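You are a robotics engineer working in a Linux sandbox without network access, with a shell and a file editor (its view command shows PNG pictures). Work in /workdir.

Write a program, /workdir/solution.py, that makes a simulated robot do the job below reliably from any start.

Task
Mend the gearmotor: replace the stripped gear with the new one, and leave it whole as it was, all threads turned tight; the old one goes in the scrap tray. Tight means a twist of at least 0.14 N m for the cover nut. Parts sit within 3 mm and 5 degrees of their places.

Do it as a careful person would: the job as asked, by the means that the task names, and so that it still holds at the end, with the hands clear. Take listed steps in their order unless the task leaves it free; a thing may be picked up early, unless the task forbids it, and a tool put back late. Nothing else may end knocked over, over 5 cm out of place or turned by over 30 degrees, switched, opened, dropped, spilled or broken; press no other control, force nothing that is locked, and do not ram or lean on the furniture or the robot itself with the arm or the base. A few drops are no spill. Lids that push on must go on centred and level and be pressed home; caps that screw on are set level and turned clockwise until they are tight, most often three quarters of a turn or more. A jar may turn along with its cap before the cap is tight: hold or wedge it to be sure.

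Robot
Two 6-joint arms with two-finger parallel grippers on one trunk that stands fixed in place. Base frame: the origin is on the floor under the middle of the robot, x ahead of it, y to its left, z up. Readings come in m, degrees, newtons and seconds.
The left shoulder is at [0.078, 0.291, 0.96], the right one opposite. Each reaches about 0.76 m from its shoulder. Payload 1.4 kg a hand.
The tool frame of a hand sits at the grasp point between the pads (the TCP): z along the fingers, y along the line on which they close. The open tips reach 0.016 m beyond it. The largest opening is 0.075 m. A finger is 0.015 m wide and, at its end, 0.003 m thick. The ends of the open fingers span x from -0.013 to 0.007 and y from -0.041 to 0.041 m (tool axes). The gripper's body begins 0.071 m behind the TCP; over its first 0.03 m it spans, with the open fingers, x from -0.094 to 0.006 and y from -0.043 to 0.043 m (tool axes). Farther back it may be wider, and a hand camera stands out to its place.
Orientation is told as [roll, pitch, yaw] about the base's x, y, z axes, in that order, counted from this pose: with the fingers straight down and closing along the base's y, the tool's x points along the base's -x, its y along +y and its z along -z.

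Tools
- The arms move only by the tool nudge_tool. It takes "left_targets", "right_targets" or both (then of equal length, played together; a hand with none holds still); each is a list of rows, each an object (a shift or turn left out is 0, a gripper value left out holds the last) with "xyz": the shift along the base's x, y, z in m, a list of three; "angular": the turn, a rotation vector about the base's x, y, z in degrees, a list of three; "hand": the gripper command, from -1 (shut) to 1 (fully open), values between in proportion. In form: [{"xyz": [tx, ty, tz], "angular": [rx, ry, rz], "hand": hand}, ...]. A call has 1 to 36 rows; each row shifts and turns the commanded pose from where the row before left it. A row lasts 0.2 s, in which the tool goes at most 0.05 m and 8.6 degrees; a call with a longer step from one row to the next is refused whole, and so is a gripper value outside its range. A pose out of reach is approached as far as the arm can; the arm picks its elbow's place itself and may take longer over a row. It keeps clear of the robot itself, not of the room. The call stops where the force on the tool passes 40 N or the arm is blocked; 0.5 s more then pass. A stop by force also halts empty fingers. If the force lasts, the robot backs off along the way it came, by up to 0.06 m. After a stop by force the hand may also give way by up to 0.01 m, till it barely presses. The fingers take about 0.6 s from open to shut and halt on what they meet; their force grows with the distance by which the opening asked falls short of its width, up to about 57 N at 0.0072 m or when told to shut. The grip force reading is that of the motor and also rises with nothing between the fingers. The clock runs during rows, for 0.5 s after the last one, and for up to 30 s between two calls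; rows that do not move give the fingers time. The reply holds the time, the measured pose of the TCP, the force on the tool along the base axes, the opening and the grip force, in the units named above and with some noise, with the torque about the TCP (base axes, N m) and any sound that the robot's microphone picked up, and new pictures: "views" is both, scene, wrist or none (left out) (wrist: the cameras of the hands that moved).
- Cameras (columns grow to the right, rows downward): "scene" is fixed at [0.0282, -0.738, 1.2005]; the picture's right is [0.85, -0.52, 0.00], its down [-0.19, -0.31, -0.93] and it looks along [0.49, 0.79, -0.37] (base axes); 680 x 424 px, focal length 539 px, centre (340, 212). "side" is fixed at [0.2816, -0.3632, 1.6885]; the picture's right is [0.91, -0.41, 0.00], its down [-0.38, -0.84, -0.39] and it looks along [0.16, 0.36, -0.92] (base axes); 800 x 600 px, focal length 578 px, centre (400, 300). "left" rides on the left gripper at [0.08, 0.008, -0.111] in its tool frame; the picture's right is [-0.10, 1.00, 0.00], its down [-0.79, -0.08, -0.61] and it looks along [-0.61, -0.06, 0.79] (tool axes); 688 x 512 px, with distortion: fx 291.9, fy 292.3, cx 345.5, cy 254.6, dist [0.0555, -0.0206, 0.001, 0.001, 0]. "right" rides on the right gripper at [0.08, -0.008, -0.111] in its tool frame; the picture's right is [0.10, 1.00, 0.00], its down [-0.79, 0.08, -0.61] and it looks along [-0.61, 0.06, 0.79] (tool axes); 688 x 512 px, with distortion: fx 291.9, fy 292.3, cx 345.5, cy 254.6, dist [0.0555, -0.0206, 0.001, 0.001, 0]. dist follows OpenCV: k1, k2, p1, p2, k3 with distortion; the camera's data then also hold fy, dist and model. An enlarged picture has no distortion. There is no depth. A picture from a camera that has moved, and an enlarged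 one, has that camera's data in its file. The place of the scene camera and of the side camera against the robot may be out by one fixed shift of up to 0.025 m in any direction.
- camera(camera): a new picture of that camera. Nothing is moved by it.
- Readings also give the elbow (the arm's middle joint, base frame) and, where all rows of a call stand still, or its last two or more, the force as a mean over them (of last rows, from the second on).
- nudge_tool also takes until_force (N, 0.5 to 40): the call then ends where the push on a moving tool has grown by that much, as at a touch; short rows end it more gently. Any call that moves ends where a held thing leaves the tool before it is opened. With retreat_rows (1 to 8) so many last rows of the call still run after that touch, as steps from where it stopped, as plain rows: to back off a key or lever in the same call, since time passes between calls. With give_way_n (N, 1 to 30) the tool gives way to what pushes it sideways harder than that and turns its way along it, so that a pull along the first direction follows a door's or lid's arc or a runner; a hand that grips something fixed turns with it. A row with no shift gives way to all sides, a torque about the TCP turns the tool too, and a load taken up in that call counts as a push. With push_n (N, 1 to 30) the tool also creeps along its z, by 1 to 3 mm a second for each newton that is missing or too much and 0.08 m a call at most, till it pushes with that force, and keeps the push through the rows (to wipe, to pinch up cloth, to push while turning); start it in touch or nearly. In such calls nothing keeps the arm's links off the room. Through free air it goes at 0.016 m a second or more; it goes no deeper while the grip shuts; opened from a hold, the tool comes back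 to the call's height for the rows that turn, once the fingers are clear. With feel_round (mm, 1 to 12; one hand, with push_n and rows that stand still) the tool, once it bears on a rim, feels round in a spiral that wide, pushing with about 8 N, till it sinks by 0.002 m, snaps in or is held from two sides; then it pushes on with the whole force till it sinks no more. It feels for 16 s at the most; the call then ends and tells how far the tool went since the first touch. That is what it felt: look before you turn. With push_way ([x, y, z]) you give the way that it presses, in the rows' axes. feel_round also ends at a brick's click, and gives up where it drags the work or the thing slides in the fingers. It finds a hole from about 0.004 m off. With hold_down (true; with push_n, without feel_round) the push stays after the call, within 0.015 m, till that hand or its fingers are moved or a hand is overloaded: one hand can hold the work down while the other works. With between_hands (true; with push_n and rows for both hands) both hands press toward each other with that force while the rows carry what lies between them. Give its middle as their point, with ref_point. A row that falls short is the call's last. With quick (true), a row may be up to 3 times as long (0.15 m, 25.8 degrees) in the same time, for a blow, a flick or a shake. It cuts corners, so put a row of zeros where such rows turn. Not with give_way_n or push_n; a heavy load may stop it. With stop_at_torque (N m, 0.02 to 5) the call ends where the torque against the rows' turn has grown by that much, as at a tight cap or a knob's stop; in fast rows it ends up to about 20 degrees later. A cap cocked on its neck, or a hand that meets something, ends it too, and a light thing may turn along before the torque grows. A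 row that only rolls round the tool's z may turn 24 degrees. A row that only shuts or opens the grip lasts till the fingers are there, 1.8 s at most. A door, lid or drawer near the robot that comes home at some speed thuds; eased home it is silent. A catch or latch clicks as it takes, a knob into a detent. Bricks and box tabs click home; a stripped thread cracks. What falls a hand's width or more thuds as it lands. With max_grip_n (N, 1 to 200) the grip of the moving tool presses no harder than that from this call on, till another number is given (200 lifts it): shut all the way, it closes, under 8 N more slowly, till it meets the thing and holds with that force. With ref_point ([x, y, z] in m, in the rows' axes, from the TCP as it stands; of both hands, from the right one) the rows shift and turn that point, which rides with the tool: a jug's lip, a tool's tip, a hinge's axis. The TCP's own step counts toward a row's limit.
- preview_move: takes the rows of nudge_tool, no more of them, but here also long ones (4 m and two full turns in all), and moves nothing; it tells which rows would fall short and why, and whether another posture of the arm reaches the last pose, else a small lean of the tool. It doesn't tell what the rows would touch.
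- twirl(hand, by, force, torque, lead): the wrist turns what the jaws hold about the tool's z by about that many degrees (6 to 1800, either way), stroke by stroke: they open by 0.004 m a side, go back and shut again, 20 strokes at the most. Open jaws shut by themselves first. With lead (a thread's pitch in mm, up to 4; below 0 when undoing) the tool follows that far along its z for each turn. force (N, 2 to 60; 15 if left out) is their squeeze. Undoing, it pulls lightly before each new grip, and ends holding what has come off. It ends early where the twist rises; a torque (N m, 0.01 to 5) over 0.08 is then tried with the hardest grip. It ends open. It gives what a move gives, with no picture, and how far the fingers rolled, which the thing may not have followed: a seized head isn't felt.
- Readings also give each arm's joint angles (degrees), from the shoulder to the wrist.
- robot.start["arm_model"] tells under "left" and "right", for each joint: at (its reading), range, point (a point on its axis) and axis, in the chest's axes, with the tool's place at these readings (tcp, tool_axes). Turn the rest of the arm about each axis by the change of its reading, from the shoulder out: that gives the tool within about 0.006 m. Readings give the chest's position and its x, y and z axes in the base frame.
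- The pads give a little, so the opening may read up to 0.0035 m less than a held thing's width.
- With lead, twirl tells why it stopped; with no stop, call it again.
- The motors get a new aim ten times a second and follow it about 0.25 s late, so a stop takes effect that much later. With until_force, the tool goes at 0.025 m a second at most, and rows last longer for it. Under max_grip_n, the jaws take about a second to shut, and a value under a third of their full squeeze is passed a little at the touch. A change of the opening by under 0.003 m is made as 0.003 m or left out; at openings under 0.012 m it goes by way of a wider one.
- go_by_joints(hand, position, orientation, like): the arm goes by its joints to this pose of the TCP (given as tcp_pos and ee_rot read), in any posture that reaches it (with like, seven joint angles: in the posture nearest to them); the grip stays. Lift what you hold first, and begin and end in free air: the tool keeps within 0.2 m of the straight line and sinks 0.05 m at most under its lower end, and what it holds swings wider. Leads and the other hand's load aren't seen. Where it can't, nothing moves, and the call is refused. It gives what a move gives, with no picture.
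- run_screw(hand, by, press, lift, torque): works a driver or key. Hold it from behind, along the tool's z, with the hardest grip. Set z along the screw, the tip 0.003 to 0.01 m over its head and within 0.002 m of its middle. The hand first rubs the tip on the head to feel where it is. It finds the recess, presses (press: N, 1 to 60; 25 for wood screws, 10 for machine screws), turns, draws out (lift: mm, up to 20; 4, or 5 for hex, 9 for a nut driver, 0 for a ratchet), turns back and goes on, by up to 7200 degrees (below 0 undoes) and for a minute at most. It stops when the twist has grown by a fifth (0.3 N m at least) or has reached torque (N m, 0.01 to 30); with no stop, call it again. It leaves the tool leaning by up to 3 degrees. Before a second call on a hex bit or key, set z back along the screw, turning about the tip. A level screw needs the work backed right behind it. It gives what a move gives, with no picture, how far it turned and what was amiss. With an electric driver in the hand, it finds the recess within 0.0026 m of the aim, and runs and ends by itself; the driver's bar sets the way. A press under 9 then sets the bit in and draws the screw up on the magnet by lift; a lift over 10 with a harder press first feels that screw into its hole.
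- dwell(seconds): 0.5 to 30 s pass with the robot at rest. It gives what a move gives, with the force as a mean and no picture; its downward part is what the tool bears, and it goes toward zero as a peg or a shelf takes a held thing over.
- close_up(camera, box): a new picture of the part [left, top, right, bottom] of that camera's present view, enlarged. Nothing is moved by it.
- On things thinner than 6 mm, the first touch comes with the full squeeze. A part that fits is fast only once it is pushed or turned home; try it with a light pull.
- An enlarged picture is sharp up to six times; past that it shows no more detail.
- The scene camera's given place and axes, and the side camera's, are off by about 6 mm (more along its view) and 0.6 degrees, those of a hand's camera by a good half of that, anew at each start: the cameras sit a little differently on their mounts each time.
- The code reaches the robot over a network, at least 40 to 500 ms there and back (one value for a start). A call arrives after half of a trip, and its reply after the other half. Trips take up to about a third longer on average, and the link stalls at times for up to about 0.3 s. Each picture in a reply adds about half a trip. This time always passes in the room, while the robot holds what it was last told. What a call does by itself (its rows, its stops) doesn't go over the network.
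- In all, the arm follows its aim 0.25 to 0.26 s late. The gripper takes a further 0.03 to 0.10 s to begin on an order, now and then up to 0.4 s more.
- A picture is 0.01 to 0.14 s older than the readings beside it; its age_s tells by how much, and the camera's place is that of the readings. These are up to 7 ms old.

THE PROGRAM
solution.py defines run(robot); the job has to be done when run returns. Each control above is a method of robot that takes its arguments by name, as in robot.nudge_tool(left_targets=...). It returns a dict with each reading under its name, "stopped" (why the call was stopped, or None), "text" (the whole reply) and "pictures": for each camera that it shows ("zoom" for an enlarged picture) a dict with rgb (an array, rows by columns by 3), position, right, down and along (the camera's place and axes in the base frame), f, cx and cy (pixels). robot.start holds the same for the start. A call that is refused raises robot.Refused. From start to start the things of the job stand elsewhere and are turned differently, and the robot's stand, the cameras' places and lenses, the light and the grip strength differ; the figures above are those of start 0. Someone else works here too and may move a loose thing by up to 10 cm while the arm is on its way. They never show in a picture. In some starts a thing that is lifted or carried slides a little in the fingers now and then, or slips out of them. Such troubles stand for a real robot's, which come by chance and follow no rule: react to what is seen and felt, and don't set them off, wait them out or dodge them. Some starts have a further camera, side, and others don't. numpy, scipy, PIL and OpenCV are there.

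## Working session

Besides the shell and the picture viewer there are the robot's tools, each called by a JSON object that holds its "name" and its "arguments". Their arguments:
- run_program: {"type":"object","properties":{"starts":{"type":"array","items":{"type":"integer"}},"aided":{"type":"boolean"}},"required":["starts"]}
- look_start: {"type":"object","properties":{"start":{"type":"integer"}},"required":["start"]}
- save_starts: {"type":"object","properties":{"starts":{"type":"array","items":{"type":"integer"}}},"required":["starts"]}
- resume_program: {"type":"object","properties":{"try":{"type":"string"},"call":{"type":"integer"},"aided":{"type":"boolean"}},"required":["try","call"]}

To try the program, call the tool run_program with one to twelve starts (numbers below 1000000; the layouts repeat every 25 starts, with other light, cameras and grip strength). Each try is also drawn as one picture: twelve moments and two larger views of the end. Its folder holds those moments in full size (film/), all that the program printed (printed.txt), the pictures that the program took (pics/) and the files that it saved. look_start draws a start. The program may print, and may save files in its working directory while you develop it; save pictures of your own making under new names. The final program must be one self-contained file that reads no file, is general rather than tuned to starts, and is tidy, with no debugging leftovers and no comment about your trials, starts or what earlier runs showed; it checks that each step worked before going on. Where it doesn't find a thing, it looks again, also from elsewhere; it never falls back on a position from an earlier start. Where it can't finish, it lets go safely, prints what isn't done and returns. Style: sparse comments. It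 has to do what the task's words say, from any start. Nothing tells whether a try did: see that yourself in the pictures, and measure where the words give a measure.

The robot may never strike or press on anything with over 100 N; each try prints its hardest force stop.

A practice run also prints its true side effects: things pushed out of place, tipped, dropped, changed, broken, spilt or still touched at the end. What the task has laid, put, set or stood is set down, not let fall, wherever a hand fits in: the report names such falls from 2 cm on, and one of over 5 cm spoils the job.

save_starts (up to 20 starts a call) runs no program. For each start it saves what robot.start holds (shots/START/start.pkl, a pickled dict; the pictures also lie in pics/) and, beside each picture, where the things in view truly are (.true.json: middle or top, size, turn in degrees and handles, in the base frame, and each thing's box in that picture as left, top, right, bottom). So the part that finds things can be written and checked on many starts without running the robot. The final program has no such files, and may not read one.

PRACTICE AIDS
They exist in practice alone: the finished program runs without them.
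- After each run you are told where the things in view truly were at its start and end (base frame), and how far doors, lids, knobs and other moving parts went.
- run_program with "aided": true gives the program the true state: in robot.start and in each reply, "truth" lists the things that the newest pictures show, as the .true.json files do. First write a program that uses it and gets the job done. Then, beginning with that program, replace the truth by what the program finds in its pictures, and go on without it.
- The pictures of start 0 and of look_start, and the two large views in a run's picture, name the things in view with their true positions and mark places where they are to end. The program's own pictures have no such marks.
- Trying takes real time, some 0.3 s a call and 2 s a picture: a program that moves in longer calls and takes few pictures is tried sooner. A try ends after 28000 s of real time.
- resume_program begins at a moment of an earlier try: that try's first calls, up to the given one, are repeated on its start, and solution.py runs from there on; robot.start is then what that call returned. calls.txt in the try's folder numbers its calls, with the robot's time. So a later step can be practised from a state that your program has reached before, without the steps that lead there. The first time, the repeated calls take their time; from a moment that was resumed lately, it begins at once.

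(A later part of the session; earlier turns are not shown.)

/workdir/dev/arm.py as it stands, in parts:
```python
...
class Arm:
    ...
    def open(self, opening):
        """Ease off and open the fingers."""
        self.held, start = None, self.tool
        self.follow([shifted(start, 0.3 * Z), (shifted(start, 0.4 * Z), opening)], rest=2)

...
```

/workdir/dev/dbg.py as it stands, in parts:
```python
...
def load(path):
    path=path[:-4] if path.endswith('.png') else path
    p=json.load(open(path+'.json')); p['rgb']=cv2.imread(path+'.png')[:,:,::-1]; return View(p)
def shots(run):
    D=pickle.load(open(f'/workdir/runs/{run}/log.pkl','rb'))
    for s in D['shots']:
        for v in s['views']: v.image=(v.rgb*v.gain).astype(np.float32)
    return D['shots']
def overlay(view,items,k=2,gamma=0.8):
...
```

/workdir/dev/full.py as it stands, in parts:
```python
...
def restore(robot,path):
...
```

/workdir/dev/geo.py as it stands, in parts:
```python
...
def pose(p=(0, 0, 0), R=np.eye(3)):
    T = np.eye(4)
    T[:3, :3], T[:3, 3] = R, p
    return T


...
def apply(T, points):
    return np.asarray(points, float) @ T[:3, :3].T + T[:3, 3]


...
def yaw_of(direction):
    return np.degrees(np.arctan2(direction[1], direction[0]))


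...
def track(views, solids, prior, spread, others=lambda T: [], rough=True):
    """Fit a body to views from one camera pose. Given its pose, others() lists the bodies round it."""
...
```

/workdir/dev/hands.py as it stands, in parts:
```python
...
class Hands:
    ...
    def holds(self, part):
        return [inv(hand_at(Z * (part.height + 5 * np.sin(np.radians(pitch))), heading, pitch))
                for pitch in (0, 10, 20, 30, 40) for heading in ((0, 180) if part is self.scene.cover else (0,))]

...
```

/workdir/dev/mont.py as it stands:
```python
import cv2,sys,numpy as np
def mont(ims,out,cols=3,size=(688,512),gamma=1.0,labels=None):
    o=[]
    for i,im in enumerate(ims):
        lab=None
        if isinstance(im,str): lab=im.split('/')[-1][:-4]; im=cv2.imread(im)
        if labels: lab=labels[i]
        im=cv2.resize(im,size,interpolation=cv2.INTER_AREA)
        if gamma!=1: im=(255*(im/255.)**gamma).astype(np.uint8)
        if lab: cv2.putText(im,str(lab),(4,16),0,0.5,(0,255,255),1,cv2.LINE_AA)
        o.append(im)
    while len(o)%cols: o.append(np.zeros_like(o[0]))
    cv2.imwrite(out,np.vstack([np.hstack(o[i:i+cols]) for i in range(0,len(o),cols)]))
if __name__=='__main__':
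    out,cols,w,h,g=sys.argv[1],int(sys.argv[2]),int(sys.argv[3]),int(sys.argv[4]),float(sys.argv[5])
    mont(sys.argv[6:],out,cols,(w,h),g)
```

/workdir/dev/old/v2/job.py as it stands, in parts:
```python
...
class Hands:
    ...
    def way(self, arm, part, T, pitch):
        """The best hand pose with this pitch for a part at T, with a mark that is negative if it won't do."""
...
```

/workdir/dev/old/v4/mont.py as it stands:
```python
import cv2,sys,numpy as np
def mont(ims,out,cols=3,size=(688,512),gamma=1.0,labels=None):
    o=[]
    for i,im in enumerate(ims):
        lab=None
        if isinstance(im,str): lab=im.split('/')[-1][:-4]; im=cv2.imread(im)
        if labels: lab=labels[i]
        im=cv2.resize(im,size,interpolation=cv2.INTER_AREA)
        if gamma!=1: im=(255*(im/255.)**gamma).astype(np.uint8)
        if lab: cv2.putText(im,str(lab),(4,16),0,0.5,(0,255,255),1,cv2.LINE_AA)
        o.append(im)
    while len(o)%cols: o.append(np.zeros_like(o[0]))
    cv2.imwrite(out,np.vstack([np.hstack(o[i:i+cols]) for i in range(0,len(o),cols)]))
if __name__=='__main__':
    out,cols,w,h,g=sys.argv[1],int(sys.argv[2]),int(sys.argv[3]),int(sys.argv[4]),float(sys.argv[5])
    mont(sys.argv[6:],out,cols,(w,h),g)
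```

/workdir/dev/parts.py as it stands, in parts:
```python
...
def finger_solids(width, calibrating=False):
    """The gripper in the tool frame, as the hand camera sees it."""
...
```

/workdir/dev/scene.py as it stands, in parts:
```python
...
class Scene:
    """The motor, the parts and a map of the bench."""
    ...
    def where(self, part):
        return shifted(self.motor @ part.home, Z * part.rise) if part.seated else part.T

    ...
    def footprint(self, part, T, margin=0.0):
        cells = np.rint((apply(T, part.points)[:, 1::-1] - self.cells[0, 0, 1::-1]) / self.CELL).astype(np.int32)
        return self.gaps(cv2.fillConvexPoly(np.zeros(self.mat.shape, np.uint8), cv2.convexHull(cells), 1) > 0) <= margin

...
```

View /tmp/m1.png

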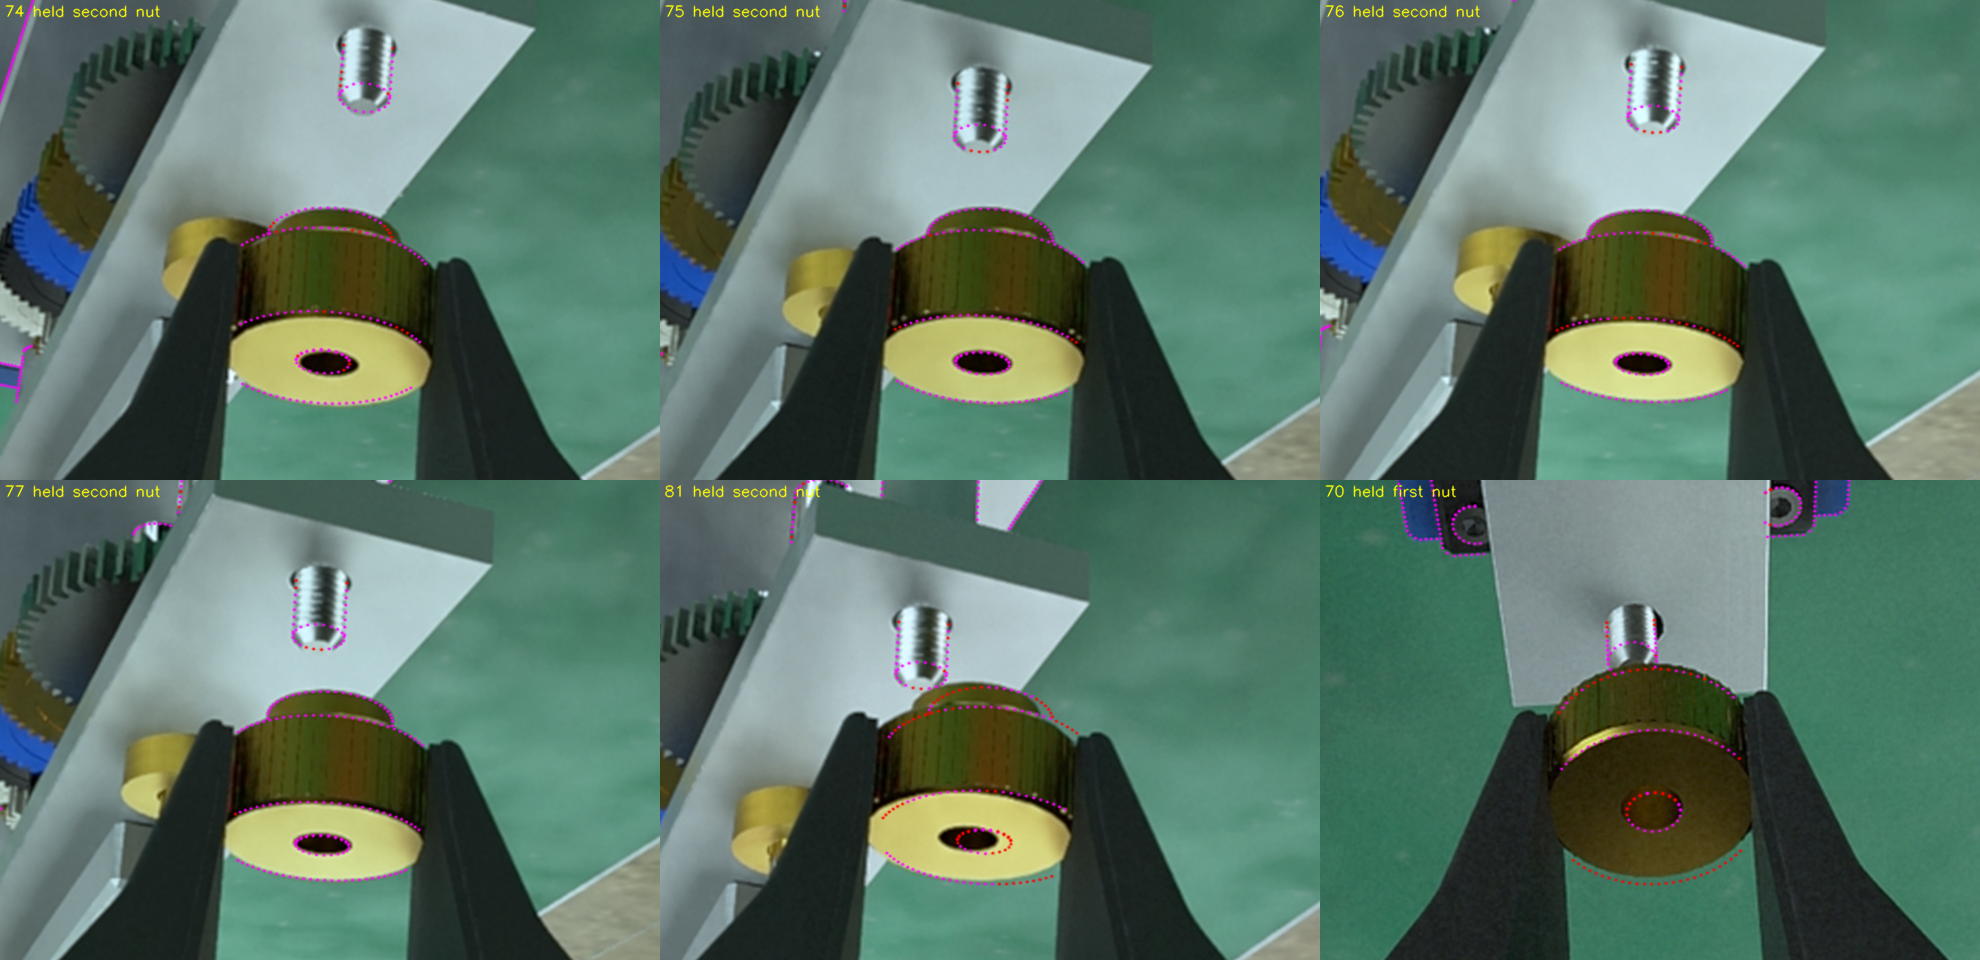

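```bash
cd /workdir/dev; cat exp17.py exp16.py; cat t_cal.py; cat ../runs/027_start0/printed.txt | sed -n '/^STEP 7 /,/^STEP 9 /p' | grep -v 'met 0\.[0-3]' | cut -c1-170 | head -60
```

```text
import full
from full import *
import copy
def run(robot):
    h=restore(robot,'024_start0/state1.pkl'); sc=h.scene
    for a in h.arms: a.command=a.reading.copy()
    l,r=h.arms; h.busy=None
    l.go(shifted(l.tool,Z*50),100); h.travel(l,h.lookout(l,*LOOKOUTS[-1]),200,exact=False)
    nut=sc.nuts[1]; sc.nuts[0].seated=True; M=inv(sc.motor)
    def rep(tag,see=True):
        cq=r.chain.joints(r.command); s=''
        if see:
            keep=r.error.copy(),r.doubt.copy(),r.fixed_at
            import io,contextlib
            with contextlib.redirect_stdout(io.StringIO()):
                r.doubt=r.doubt+np.diag(r.DOUBT**2)*np.r_[np.zeros(12),np.ones(6)*4]
                v=r.look(); ok=sc.fix(r,[v])
            s=f'true {ok} {apply(M,r.tips)} tilt {turn_of((M@r.tool@hold)[:3,:3]@rot(-Z*yaw_of((M@r.tool@hold)[:3,0])))[:2]}'
            r.error,r.doubt,r.fixed_at=keep
        print(f'{r.reply["time"]:6.1f}',tag,'cmd',cq.round(1),'dq',r.q-cq,'cmdtip',apply(M,apply(r.truth(cq),TIP)).round(1),'tip',apply(M,r.tips).round(1),'F',r.force,'w',round(r.width,1),s)
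    for k in (2,4):
        hold=h.holds(nut)[k]; print('pitch',10*k)
        lo,hi=h.straddle(r,nut,hold); rep('placed')
        for n in range(2):
            h.regrip(r,nut,hold,lo); rep('grip  ')
            r.follow(h.arc(nut,hold,lo,hi,nut.rise,THREAD),quick=True,rest=0); rep('turned')
            nut.rise+=THREAD*(hi-lo)/360
            r.go(h.at_nut(nut,hold,hi,nut.rise+9),45); rep('pull 9')
            r.go(h.at_nut(nut,hold,hi,nut.rise+18),45); rep('pull18')
            r.go(h.at_nut(nut,hold,hi,nut.rise),45); rep('back  ')
        r.open(NUT_OPENING); rep('open  ')
import full
from full import *
def run(robot):
    h=restore(robot,'024_start0/state1.pkl'); sc=h.scene
    for a in h.arms: a.command=a.reading.copy()
    print('bend',h.arms[1].chain.bend,h.arms[1].chain.upper,h.arms[1].chain.fore,h.arms[1].chain.limits.T)
    l,r=h.arms; h.busy=None
    l.go(shifted(l.tool,Z*50),100); h.travel(l,h.lookout(l,*LOOKOUTS[-1]),200,exact=False)
    nut=sc.nuts[1]
    def rep(tag,T):
        print(f'{r.reply["time"]:6.1f}',tag,'cmd',r.chain.joints(r.command),'dq',r.q-r.chain.joints(r.command),'tip',-r.miss(T),'F',r.force,'J',r.reply['right_joint angles'] if 0 else '')
    for k,(lo,hi) in((2,(-33,102)),(3,(-33,102)),(4,(-25,95))):
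        hold=h.holds(nut)[k]; print('pitch',10*k)
        h.travel(r,h.at_nut(nut,hold,35,30),exact=False)
        a=35
        for quick in(True,False):
            for b in (hi,lo,hi-15,lo+15):
                st=h.arc(nut,hold,a,b,30); a=b
                try:
                    r.follow(st,rest=0,quick=quick); rep(f'q{int(quick)} {b:4d} end ',st[-1])
                    r.follow([],rest=4); rep(f'q{int(quick)} {b:4d} rest',st[-1])
                except Trouble as t: print(t)
from arm import *
from dbg import *
import pickle,glob,sys
np.set_printoptions(suppress=True,linewidth=200,precision=2)
ims=[]
for s in [0,2,5,6,9,13,16,17,18,19,23,24]:
    D=f'/workdir/runs/008_start{s}'
    d=pickle.load(open(D+'/survey.pkl','rb'))
    for f,sh in zip(sorted(glob.glob(D+'/pics/*zoom.png')),(d['shots'][0],d['shots'][4])):
        v=load(f); S=finger_solids(sh['width'],True)
        T,info,met=track([v],S,inv(sh['mount']),np.diag([3.5]*3+[.01]*3)**2)
        print(s,sh['side'],round(sh['width'],1),round(met,2),(inv(T)[:3,3]-sh['mount'][:3,3]),untwist(inv(sh['mount'])@inv(T))[:3])
        ims.append(cv2.resize(overlay(v,[(S,T,[])],1,0.6)[130:400],None,fx=.75,fy=.75))
cv2.imwrite('/tmp/m.png',np.vstack([np.hstack(ims[i:i+4]) for i in range(0,24,4)]))
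STEP 7 call 220 real 1370
== scrap stripped gear at 471.2
   choose stripped gear r40:1.02
   choose stripped gear r0:1.79 r10:1.95 r20:1.90 r30:1.85 r40:1.80
   fix right True  0.79 maha 1.4 dtool [ 0.94 -1.03 -1.69] [-0.22  0.01 -0.03] [50. 60. 43. 36. 67. 30.]
   fix right True  0.64 maha 5.9 dtool [ 2.83 -0.44  2.2 ] [ 0.22 -0.28 -0.11] [50. 61. 52. 27. 68. 30.]
   shot 14 over stripped gear
  486.5 r at stripped gear [-57.     0.44  63.18] w 23.5 F [ 3.2  2.8 -0.3] T [-0.02  0.03  0.04] 
  487.9 r gripped [-56.68  -0.3   62.61] w 10.4 F [-0.7  0.6 -0.1] T [ 0.    0.03 -0.01] 
  490.0 r drawn [-56.11  -0.32  70.51] w 10.4 F [ 0.5 -0.3 -1.7] T [ 0.01  0.   -0.01] 
   shot 15 hover stripped gear
   tray 0.81 [ -4. -12.   0.   0.   0.  10.]
   found scrap tray [388.9   23.51   0.  ] tilt 0.0
  503.3 r down 5 [390.45  27.45   4.7 ] w 10.4 F [-1.4  0.1  2.3] T [0.06 0.04 0.04] 
   shot 16 scrapped stripped gear
   sight stripped gear met 0.92 colour 0.96 d [-3.32 -1.29  3.58  0.12  0.68 -0.  ]
STEP 8 call 238 real 1463
== refit new gear at 506.6
   choose new gear l0:1.33 l10:0.95 l20:1.65 l30:1.51 l40:1.47 r40:1.04
   choose new gear l0:1.33 l10:0.95 l20:1.90 l30:1.85 l40:1.80 r0:2.00 r10:1.95 r20:1.90 r30:1.85 r40:1.80
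   choose new gear l0:1.65 l10:1.70 l20:1.65 l30:1.51 l40:1.47 r40:1.04
Trouble: there is no free place for the new gear.
   fix right True  0.85 maha 0.8 dtool [-0.65 -0.19  1.3 ] [ 0.07  0.02 -0.1 ] [35. 39. 55. 55. 87.  6.]
   shot 17 search new gear
   fix right True  0.87 maha 2.0 dtool [-0.47  1.03 -0.48] [ 0.01 -0.01  0.04] [32. 39. 57. 53. 90. 40.]
   shot 18 search new gear
   fix right True  0.88 maha 1.9 dtool [-0.21  1.1   1.56] [ 0.19 -0.21  0.07] [21. 46. 49. 71. 89.  5.]
   shot 19 search new gear
   fix right True  0.86 maha 4.7 dtool [ 1.07 -3.01 -0.06] [-0.51 -0.19 -0.22] [52. 37. 65. 65. 89.  6.]
   shot 20 search new gear
   fix right True  0.84 maha 0.6 dtool [-0.41  0.32  0.34] [0.07 0.05 0.11] [31. 16. 96. 55. 89.  7.]
   shot 21 search new gear
   sight new gear met 0.87 colour 0.85 d [-4.68 -3.69 14.75  0.    0.11  0.  ]
   sight new gear met 0.88 colour 0.85 d [-4.8  -7.77 15.12  0.02  0.24  0.  ]
   found new gear [ 178.62 -141.87   15.12] tilt 0.2
   choose new gear l0:1.26 l10:1.35 l20:1.65 l30:1.51 l40:1.47 r40:1.04
   choose new gear l0:1.26 l10:1.35 l20:1.90 l30:1.85 l40:1.80 r0:2.00 r10:1.95 r20:1.90 r30:1.85 r40:1.80
   choose new gear l0:1.65 l10:1.70 l20:1.65 l30:1.51 l40:1.47 r40:1.04
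   fix right True  0.84 maha 2.9 dtool [-1.1   0.25  0.7 ] [ 0.22  0.18 -0.12] [31. 28. 91. 55. 90. 32.]
   shot 22 over new gear
   sight new gear met 0.88 colour 0.86 d [-1.85  3.52 -0.79  0.01  0.56  0.  ]
   fix right True  0.69 maha 5.3 dtool [2.71 0.09 0.67] [ 0.11 -0.38 -0.44] [32. 37. 99. 39. 90. 33.]
   shot 23 over new gear
   sight new gear met 0.86 colour 0.84 d [ 1.8   1.09 -3.69 -0.13 -0.16 -0.  ]
  575.8 r at new gear [ 174.59 -142.02   17.91] w 23.5 F [ 0.4  0.7 -0.5] T [ 0.02 -0.01 -0.07] 
  577.3 r gripped [ 174.9  -142.06   17.86] w 0.0 F [-0.5  0.9  0.6] T [0.01 0.01 0.  ] 
Trouble: the fingers missed the new gear.
   fix right True  0.85 maha 0.8 dtool [-0.16 -0.65  0.5 ] [-0.11 -0.   -0.09] [36. 37. 59. 54. 88.  5.]
   shot 24 search new gear
   fix right True  0.87 maha 3.2 dtool [-0.96  1.59 -1.03] [0.01 0.07 0.26] [32. 40. 56. 53. 90. 39.]
   shot 25 search new gear
   fix right True  0.88 maha 1.9 dtool [-0.22  0.88  1.5 ] [ 0.18 -0.17  0.06] [20. 47. 47. 72. 89.  5.]
   shot 26 search new gear
   fix right True  0.87 maha 2.5 dtool [ 0.93 -1.62 -0.34] [-0.37 -0.17 -0.08] [52. 37. 65. 65. 89.  6.]
   shot 27 search new gear
   fix right True  0.84 maha 0.4 dtool [-0.1  -0.19  0.19] [-0.05 -0.    0.05] [31. 16. 95. 55. 89.  6.]
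   shot 28 search new gear
   sight new gear met 0.88 colour 0.85 d [-4.32 -3.8  14.58  0.03  0.15  0.  ]
   found new gear [ 178.67 -141.39   14.58] tilt 0.2
   choose new gear l0:1.26 l10:1.34 l20:1.65 l30:1.51 l40:1.47 r40:1.04
```

```bash
cd /workdir/dev; ls ../shots/0/pics; python - <<'E'
import json
for s in (0,6,16,23):
    d=json.load(open(f'/workdir/shots/{s}/pics/000_scene.true.json'))
    for t in (d if isinstance(d,list) else d.get('things',d)):
        if any(k in str(t) for k in('tray','gearmotor','new')): print(s,t)
E
cat > t_tray.py <<'E'
from dbg import *
ims=[]
for run in sys.argv[1:]:
    S=shots(run); sc=Scene(); P={p.name:p for p in sc.parts}; p=sc.tray
    for i,s in enumerate(S):
        if s['tag'] not in('hover stripped gear','scrapped stripped gear'): continue
        v=s['views'][0]; hand=[(finger_solids(v.width),inv(s['camera']))]
        if s['held']: hand.append((P[s['held']].solids,inv(s['camera'])@s['hold']))
        W=s['parts']['scrap tray'][1]
        if norm((W-s['tool'])[:2,3])>60: continue
        T,info,met=track([v],p.solids,inv(s['eye'])@W,np.diag([12,12,2,1,1,8])**2,lambda T:hand)
        print(run,i,round(met,2),apply(inv(s['motor']),(s['eye']@T)[:3,3]),yaw_of((inv(s['motor'])@s['eye']@T)[:3,0]),'was',apply(inv(s['motor']),W[:3,3]))
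        ims.append(overlay(v,[(p.solids,T,hand)],2)[:800])
mont(ims,'/tmp/m1.png',3,(688,400))
E
python t_tray.py 027_start0 027_start16 027_start23
```

```text
000_left.json
000_left.png
000_left.true.json
000_right.json
000_right.png
000_right.true.json
000_scene.json
000_scene.png
000_scene.true.json
000_side.json
000_side.png
000_side.true.json
0 {'name': 'new gear', 'centre': [0.375, -0.094, 0.747], 'size': [0.036, 0.036, 0.015], 'yaw': 123.0, 'tilt': 0, 'foot_top_z': [0.74, 0.755], 'box': [309, 318, 334, 335]}
0 {'name': 'scrap tray', 'top': [0.51, -0.3, 0.744], 'size': [0.118, 0.088], 'yaw': -90.0}
0 {'name': 'scrap tray', 'centre': [0.51, -0.3, 0.757], 'size': [0.13, 0.1, 0.035], 'yaw': -90.0, 'tilt': 0, 'foot_top_z': [0.74, 0.775], 'box': [418, 315, 549, 411]}
6 {'name': 'new gear', 'centre': [0.582, 0.218, 0.747], 'size': [0.036, 0.036, 0.015], 'yaw': -110.0, 'tilt': 0, 'foot_top_z': [0.74, 0.755], 'box': [215, 352, 226, 361]}
6 {'name': 'scrap tray', 'top': [0.51, -0.15, 0.744], 'size': [0.118, 0.088], 'yaw': -90.0}
6 {'name': 'scrap tray', 'centre': [0.51, -0.15, 0.757], 'size': [0.13, 0.1, 0.035], 'yaw': -90.0, 'tilt': 0, 'foot_top_z': [0.74, 0.775], 'box': [358, 233, 449, 292]}
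16 {'name': 'new gear', 'centre': [0.472, -0.338, 0.751], 'size': [0.036, 0.036, 0.015], 'yaw': 100.0, 'tilt': 14, 'foot_top_z': [0.738, 0.765]}
16 {'name': 'scrap tray', 'top': [0.219, -0.502, 0.744], 'size': [0.118, 0.088], 'yaw': -135.0}
16 {'name': 'scrap tray', 'centre': [0.219, -0.502, 0.757], 'size': [0.13, 0.1, 0.035], 'yaw': -135.0, 'tilt': 0, 'foot_top_z': [0.74, 0.775], 'box': [257, 248, 315, 281]}
23 {'name': 'new gear', 'centre': [0.45, -0.101, 0.752], 'size': [0.036, 0.036, 0.015], 'yaw': 2.0, 'tilt': 15, 'foot_top_z': [0.739, 0.765], 'box': [326, 292, 351, 310]}
23 {'name': 'scrap tray', 'top': [0.51, -0.35, 0.744], 'size': [0.118, 0.088], 'yaw': -90.0}
23 {'name': 'scrap tray', 'centre': [0.51, -0.35, 0.757], 'size': [0.13, 0.1, 0.035], 'yaw': -90.0, 'tilt': 0, 'foot_top_z': [0.74, 0.775], 'box': [420, 308, 559, 399]}
027_start0 15 0.69 [385.14   0.01   3.96] 179.9076439779901 was [384.48  11.66   0.  ]
027_start0 16 0.41 [384.3   24.58  -3.77] -179.1204863922937 was [388.9   23.51   0.  ]
027_start16 16 0.62 [379.26   0.93   1.73] -178.97803869828545 was [386.92   5.17  -0.  ]
027_start16 17 0.58 [385.21   1.99   3.43] 179.76416653438238 was [378.48   8.14  -0.  ]
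027_start23 18 0.73 [381.49  -2.65  -0.41] -179.87885265471488 was [378.83  10.19  -0.  ]
027_start23 19 0.44 [382.05  19.39  -5.64] -179.7044467953643 was [382.75  18.22  -0.  ]
```

View /tmp/m1.png

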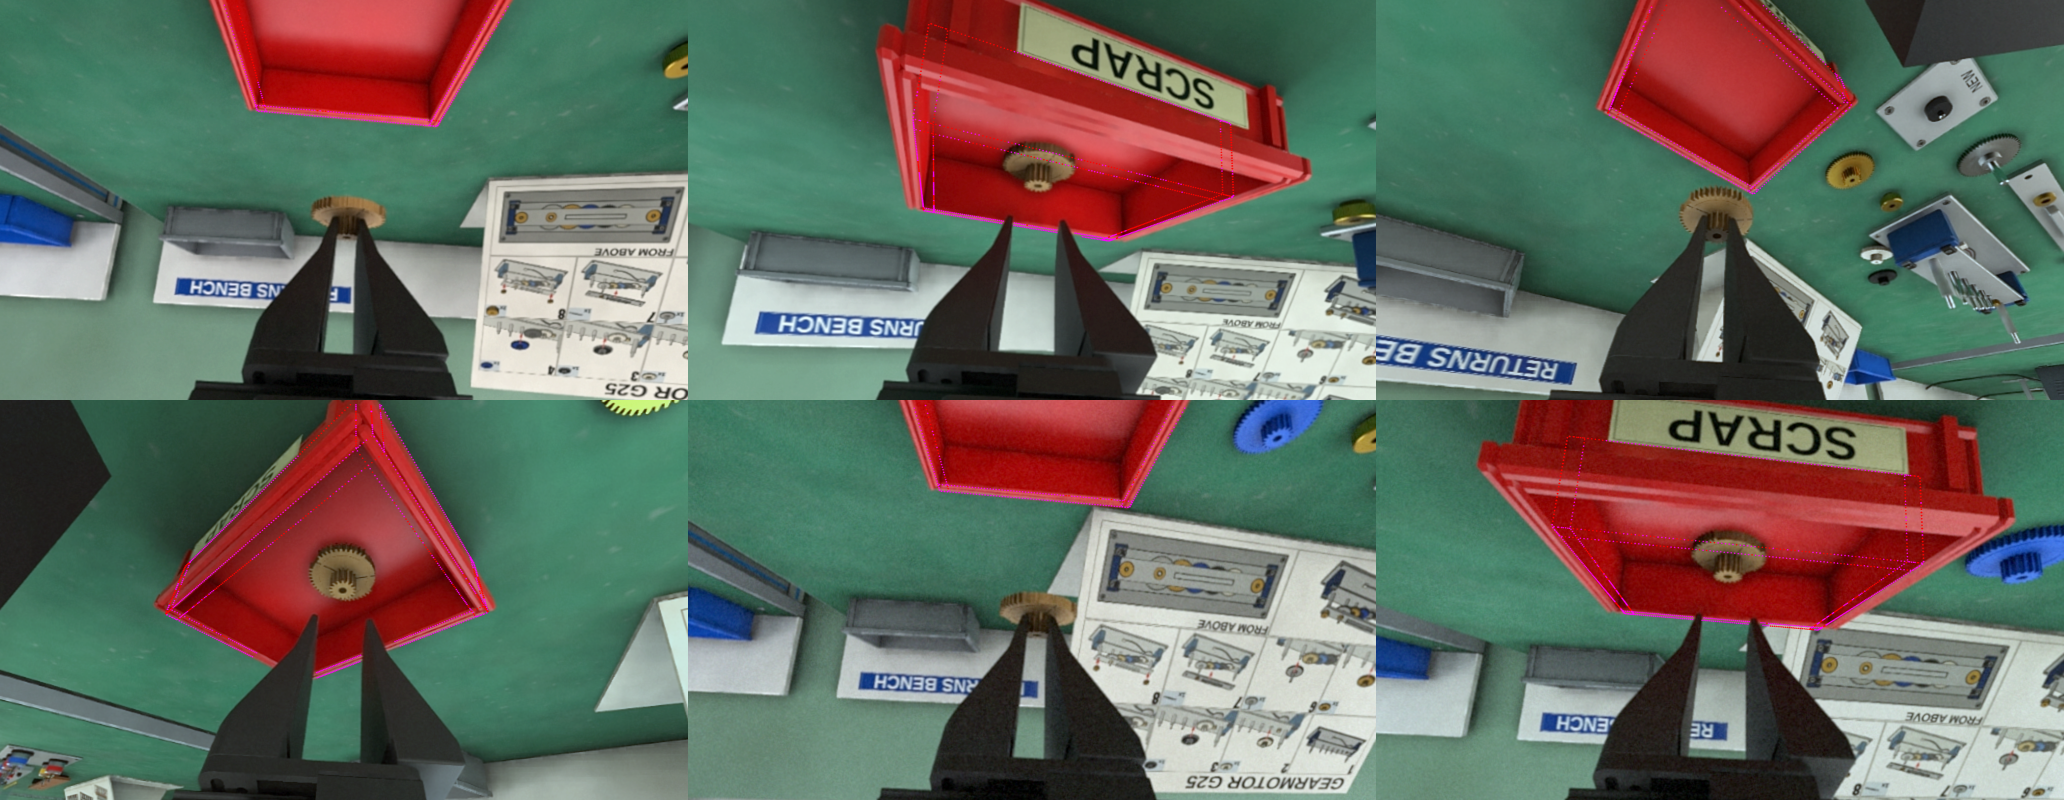

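```bash
cd /workdir/dev; cat > t_cal2.py <<'E'
from dbg import *
import glob
ims=[]
for s in (6,0,16,23):
    D=f'/workdir/runs/027_start{s}'; st=pickle.load(open(f'/workdir/shots/{s}/start.pkl','rb'))
    class R: start=st
    F=sorted(glob.glob(D+'/pics/*zoom.png'))[:10]
    for side,fs in(('left',F[:5]),('right',F[5:])):
        a=Arm(R,side); solids=finger_solids(75.0,True); prior=inv(a.camera); out=[]
        for f in fs:
            v=load(f); v.gain=a.whole.gain; v.image=(v.rgb*v.gain).astype(np.float32)
            T,info,met=track([v],solids,prior,np.diag([4.0]*3+[.01]*3)**2)
            out.append(f'{met:.2f} {inv(T)[:3,3]}')
            if s==6 and side=='right': ims.append(overlay(v,[(solids,T,[])],1,0.6))
        print(s,side,' | '.join(out))
mont(ims,'/tmp/m1.png',3,(640,476))
E
python t_cal2.py
```

```text
6 left 0.88 [  82.76    7.77 -111.78] | 0.89 [  82.77    7.76 -111.79] | 0.84 [  82.75    7.78 -111.79] | 0.80 [  82.75    7.77 -111.76] | 0.84 [  82.78    7.77 -111.87]
6 right 0.79 [ 75.46  -8.94 -98.18] | 0.81 [ 75.46  -8.94 -98.19] | 0.31 [  84.71  -15.36 -113.74] | 0.51 [ 75.68  -8.9  -98.86] | 0.76 [ 75.48  -8.95 -98.28]
0 left 0.72 [  80.15    6.36 -110.72] | 0.75 [  80.15    6.33 -110.74] | 0.88 [  80.17    6.33 -110.82] | 0.67 [  80.26    6.38 -111.04] | 0.87 [  80.17    6.34 -110.84]
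0 right 0.87 [  83.36   -9.13 -116.65] | 0.82 [  83.37   -9.13 -116.69] | 0.38 [  83.48   -9.07 -117.34] | 0.45 [  87.2   -11.49 -122.99] | 0.37 [  84.84   -8.56 -119.8 ]
16 left 0.83 [  84.12    6.43 -110.14] | 0.78 [  84.15    6.44 -110.14] | 0.58 [  84.      6.49 -109.87] | 0.83 [  84.12    6.43 -110.11] | 0.78 [  84.1     6.44 -110.1 ]
16 right 0.85 [  80.84   -6.27 -112.45] | 0.87 [  80.83   -6.26 -112.48] | 0.89 [  80.84   -6.25 -112.44] | 0.85 [  80.81   -6.25 -112.47] | 0.85 [  80.82   -6.25 -112.45]
23 left 0.60 [  79.14    7.66 -112.46] | 0.84 [  79.06    7.58 -111.99] | 0.83 [  79.07    7.58 -112.01] | 0.69 [  79.09    7.63 -112.16] | 0.64 [  78.98    7.53 -111.95]
23 right 0.87 [  80.37  -10.26 -113.25] | 0.70 [  80.42  -10.24 -113.27] | 0.85 [  80.38  -10.27 -113.25] | 0.68 [  80.29  -10.22 -113.09] | 0.38 [  80.64  -10.17 -113.76]
```

View /tmp/m1.png

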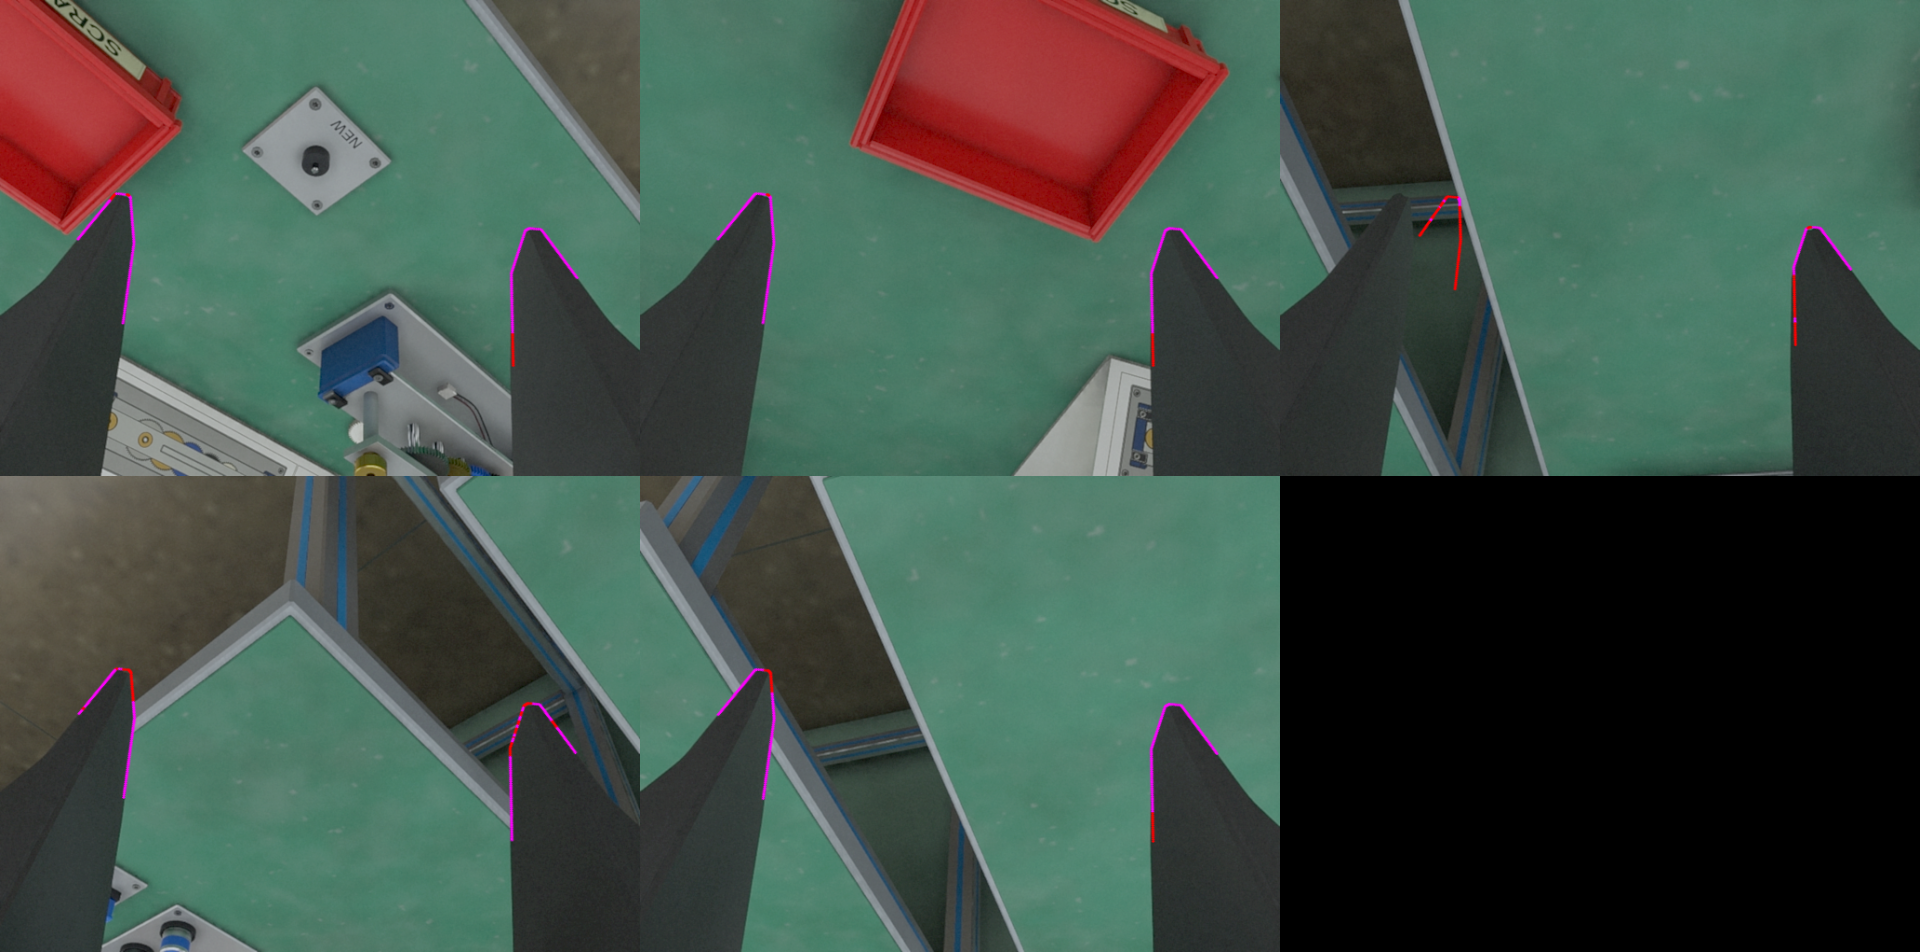

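```bash
cd /workdir; grep -h -o "as far as the arm can[^]]*" runs/*/printed.txt | cut -c1-220 | sort | uniq -c | sort -rn | head; grep -h "follow: " runs/02*/printed.txt | grep -v 'torque grew' | cut -c1-420 | head -20; cd dev; cat > t_spot.py <<'E'
from dbg import *
import full
st=pickle.load(open('/workdir/shots/0/start.pkl','rb'))
class R: start=st
h=full.restore(R,'027_start0/state8.pkl'); sc=h.scene
im=np.zeros(sc.mat.shape+(3,),np.uint8); im[sc.mat]=(60,120,60); im[sc.low]=(120,120,60)
for p in sc.parts:
    for T,c in((p.berth,(0,200,200)),(sc.where(p),(200,200,200))):
        if T is not None: im[sc.footprint(p,T)]=c
l=h.arms[0]; H=h.holds(sc.new)
for i in range(0,im.shape[0],6):
    for j in range(0,im.shape[1],6):
        if sc.mat[i,j]:
            m=min(h.way(l,sc.new,pose(sc.cells[i,j]),H[k])[0] for k in(1,2))
            if m>0: im[i:i+2,j:j+2]=(0,0,255)
cv2.imwrite('/tmp/m1.png',cv2.resize(im[::-1,::-1],None,fx=4,fy=4,interpolation=cv2.INTER_NEAREST))
E
time python t_spot.py
```

```text
      7 as far as the arm can: row 1 (row 1: joint 6 at its end (1 is at the shoulder); short by 0.005 m and 23.0 degrees)', "right joints allow a turn about the tool's z of: [0.0, -20.0
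      6 as far as the arm can: row 1 (row 1: joint 4 at its end (1 is at the shoulder); short by 0.004 m and 1.0 degrees)'
      5 as far as the arm can: row 5 (row 5: joint 6 at its end (1 is at the shoulder); short by 0.011 m and 24.0 degrees)', "right joints allow a turn about the tool's z of: [240.0, 0.0
      4 as far as the arm can: row 10 (row 10: joint 4 at its end (1 is at the shoulder); short by 0.009 m and 4.0 degrees)', 'right hand out of reach, approached as far as the arm can: row 10 (row 10: joint 4 at its end (1 is a
      3 as far as the arm can: row 6 (row 6: joint 6 at its end (1 is at the shoulder); short by 0.011 m and 24.0 degrees)', "left joints allow a turn about the tool's z of: [60.0, 0.0
      3 as far as the arm can: row 6 (row 6: joint 6 at its end (1 is at the shoulder); short by 0.011 m and 24.0 degrees)', "left joints allow a turn about the tool's z of: [50.0, 0.0
      3 as far as the arm can: row 3 (row 3: joint 4 at its end (1 is at the shoulder); short by 0.007 m and 1.0 degrees)'
      3 as far as the arm can: row 1 (row 1: joint 6 at its end (1 is at the shoulder); short by 0.004 m and 23.0 degrees)', "right joints allow a turn about the tool's z of: [0.0, -20.0
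      2 as far as the arm can: row 6 (row 6: joint 6 at its end (1 is at the shoulder); short by 0.012 m and 24.0 degrees)', "left joints allow a turn about the tool's z of: [50.0, 0.0
      2 as far as the arm can: row 6 (row 6: joint 6 at its end (1 is at the shoulder); short by 0.011 m and 24.0 degrees)', "left joints allow a turn about the tool's z of: [10.0, 0.0
   follow: ['time: 47.1', "right joints allow a turn about the tool's z of: [0.0, -10.0]"] q [  16.98   62.19   31.03   78.72  100.84 -103.67] cmd [  17.11   62.11   31.2    85.41  100.72 -103.4 ] [-28.04  -7.77  -3.59]
   follow: ['time: 404.5', "right joints allow a turn about the tool's z of: [10.0, -70.0]", 'stops so far: 1', 'stopped in row 8 (right hand): the arm was blocked; the commanded pose is now the measured one'] q [ 31.32  66.14  30.02  70.43 102.67 -47.42] cmd [35.98 63.84 26.63 76.6  70.67 71.08] [-8.92 21.98 36.13]
   follow: ['time: 156.2', "right joints allow a turn about the tool's z of: [0.0, -30.0]"] q [ 13.11  61.5   25.01  75.76 110.58 -81.83] cmd [ 13.09  61.7   26.59  85.19 111.   -81.96] [-43.41  -9.   -17.02]
   follow: ['time: 157.1', 'right hand out of reach, approached as far as the arm can: row 2 (row 2: joint 4 at its end (1 is at the shoulder); short by 0.012 m and 0.0 degrees)', "right joints allow a turn about the tool's z of: [0.0, -30.0]"] q [ 13.14  62.41  25.08  75.5  110.59 -81.79] cmd [ 13.11  64.52  14.    83.69 110.58 -81.83] [-6.15 -1.81 29.1 ]
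   follow: ['time: 163.1', "right joints allow a turn about the tool's z of: [70.0, -160.0]"] q [26.16 35.15 80.51 40.2  86.68 41.33] cmd [28.02 54.07 44.79 61.96 77.57 40.24] [45.28 10.98  6.59]
   follow: ['time: 209.0', 'right hand out of reach, approached as far as the arm can: row 5 (row 5: joint 6 at its end (1 is at the shoulder); short by 0.011 m and 24.0 degrees)', "right joints allow a turn about the tool's z of: [240.0, 0.0]"] q [   1.28   12.97  117.15   43.25   92.23 -118.37] cmd [ -7.45  17.93 111.4   47.22  91.18 108.49] [ 5.36 22.91 -3.5 ]
   follow: ['time: 240.7', 'right hand out of reach, approached as far as the arm can: row 5 (row 5: joint 6 at its end (1 is at the shoulder); short by 0.011 m and 24.0 degrees)', "right joints allow a turn about the tool's z of: [240.0, 0.0]"] q [   1.65   12.74  117.48   42.61   92.07 -118.42] cmd [ -7.4   17.94 111.35  47.26  91.14 108.51] [ 4.28 21.2  -3.8 ]
   follow: ['time: 272.5', 'right hand out of reach, approached as far as the arm can: row 5 (row 5: joint 6 at its end (1 is at the shoulder); short by 0.011 m and 24.0 degrees)', "right joints allow a turn about the tool's z of: [240.0, 0.0]"] q [   1.61   12.79  117.22   42.79   92.45 -118.52] cmd [ -7.38  17.88 111.25  47.34  91.08 108.54] [ 3.88 20.19 -3.65]
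   follow: ['time: 304.8', 'right hand out of reach, approached as far as the arm can: row 5 (row 5: joint 6 at its end (1 is at the shoulder); short by 0.011 m and 24.0 degrees)', "right joints allow a turn about the tool's z of: [240.0, 0.0]"] q [   1.56   12.93  117.11   43.     92.03 -118.11] cmd [ -7.4   17.87 111.19  47.48  91.11 108.5 ] [ 4.32 21.92 -3.1 ]
   follow: ['time: 336.8', 'right hand out of reach, approached as far as the arm can: row 5 (row 5: joint 6 at its end (1 is at the shoulder); short by 0.01 m and 24.0 degrees)', "right joints allow a turn about the tool's z of: [240.0, 0.0]"] q [   1.44   12.98  116.81   43.74   91.92 -118.44] cmd [ -7.39  17.79 111.08  47.67  91.1  108.54] [ 5.57 22.92 -2.84]
   follow: ['time: 368.5', 'right hand out of reach, approached as far as the arm can: row 5 (row 5: joint 6 at its end (1 is at the shoulder); short by 0.01 m and 24.0 degrees)', "right joints allow a turn about the tool's z of: [240.0, 0.0]"] q [   1.59   12.77  116.92   43.34   92.06 -118.37] cmd [ -7.37  17.76 111.02  47.78  91.14 108.47] [ 4.19 21.81 -3.29]
   follow: ['time: 400.2', 'right hand out of reach, approached as far as the arm can: row 5 (row 5: joint 6 at its end (1 is at the shoulder); short by 0.011 m and 24.0 degrees)', "right joints allow a turn about the tool's z of: [240.0, 0.0]"] q [   1.52   12.59  117.2    42.95   92.36 -118.52] cmd [ -7.4   17.72 110.96  47.87  91.04 108.5 ] [ 3.92 20.8  -2.8 ]
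   follow: ['time: 433.9', 'right hand out of reach, approached as far as the arm can: row 5 (row 5: joint 6 at its end (1 is at the shoulder); short by 0.01 m and 23.0 degrees)', "right joints allow a turn about the tool's z of: [240.0, 0.0]"] q [   1.86   12.98  116.38   44.23   91.38 -118.07] cmd [ -7.41  17.7  110.91  47.98  90.98 108.45] [ 4.88 21.59 -3.67]
   follow: ['time: 85.2', 'left hand out of reach, approached as far as the arm can: row 6 (row 6: joint 6 at its end (1 is at the shoulder); short by 0.011 m and 24.0 degrees)', "left joints allow a turn about the tool's z of: [10.0, 0.0]"] q [ -19.06   54.4    50.74   81.44   93.63 -118.29] cmd [-21.5   53.13  53.62  74.95  79.12  98.5 ] [ 8.64 17.04 -4.74]
   follow: ['time: 88.0', 'left hand out of reach, approached as far as the arm can: row 3 (row 3: joint 4, 6 at its end (1 is at the shoulder); short by 0.004 m and 1.0 degrees)', "left joints allow a turn about the tool's z of: [0.0, 0.0]"] q [ -19.78   53.98   49.26   87.47   91.8  -116.85] cmd [ -19.08   54.69   45.93   86.32   93.45 -117.3 ] [20.58  4.17  6.82]
   follow: ['time: 117.8', 'left hand out of reach, approached as far as the arm can: row 6 (row 6: joint 4, 6 at its end (1 is at the shoulder); short by 0.011 m and 24.0 degrees)', "left joints allow a turn about the tool's z of: [10.0, 0.0]"] q [ -19.22   54.88   49.81   82.1    94.11 -118.01] cmd [-21.5   53.03  53.67  74.91  78.94  98.57] [ 8.48 16.53 -4.19]
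   follow: ['time: 120.6', 'left hand out of reach, approached as far as the arm can: row 3 (row 3: joint 4, 6 at its end (1 is at the shoulder); short by 0.008 m and 0.0 degrees)', "left joints allow a turn about the tool's z of: [0.0, 0.0]"] q [ -19.71   54.99   48.07   87.72   91.34 -117.32] cmd [ -19.2    56.     43.31   87.58   93.77 -117.3 ] [21.09  4.52 10.16]
   follow: ['time: 150.5', 'left hand out of reach, approached as far as the arm can: row 6 (row 6: joint 6 at its end (1 is at the shoulder); short by 0.011 m and 24.0 degrees)', "left joints allow a turn about the tool's z of: [10.0, 0.0]"] q [ -19.19   54.29   51.08   81.14   93.89 -118.43] cmd [-21.49  53.04  53.6   74.97  78.92  98.49] [ 8.68 16.73 -3.23]
   follow: ['time: 153.3', 'left hand out of reach, approached as far as the arm can: row 3 (row 3: joint 4, 6 at its end (1 is at the shoulder); short by 0.004 m and 1.0 degrees)', "left joints allow a turn about the tool's z of: [0.0, 0.0]"] q [ -19.62   54.47   48.03   88.01   91.76 -117.05] cmd [ -19.17   54.73   45.97   85.99   93.8  -117.3 ] [19.07  3.67  4.71]
   follow: ['time: 183.2', 'left hand out of reach, approached as far as the arm can: row 6 (row 6: joint 6 at its end (1 is at the shoulder); short by 0.012 m and 24.0 degrees)', "left joints allow a turn about the tool's z of: [10.0, 0.0]"] q [ -19.14   54.39   50.67   81.62   94.03 -118.31] cmd [-21.49  53.03  53.49  75.12  78.87  98.52] [ 8.71 15.76 -3.62]
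real	0m17.526s
user	0m17.512s
sys	0m0.075s
```

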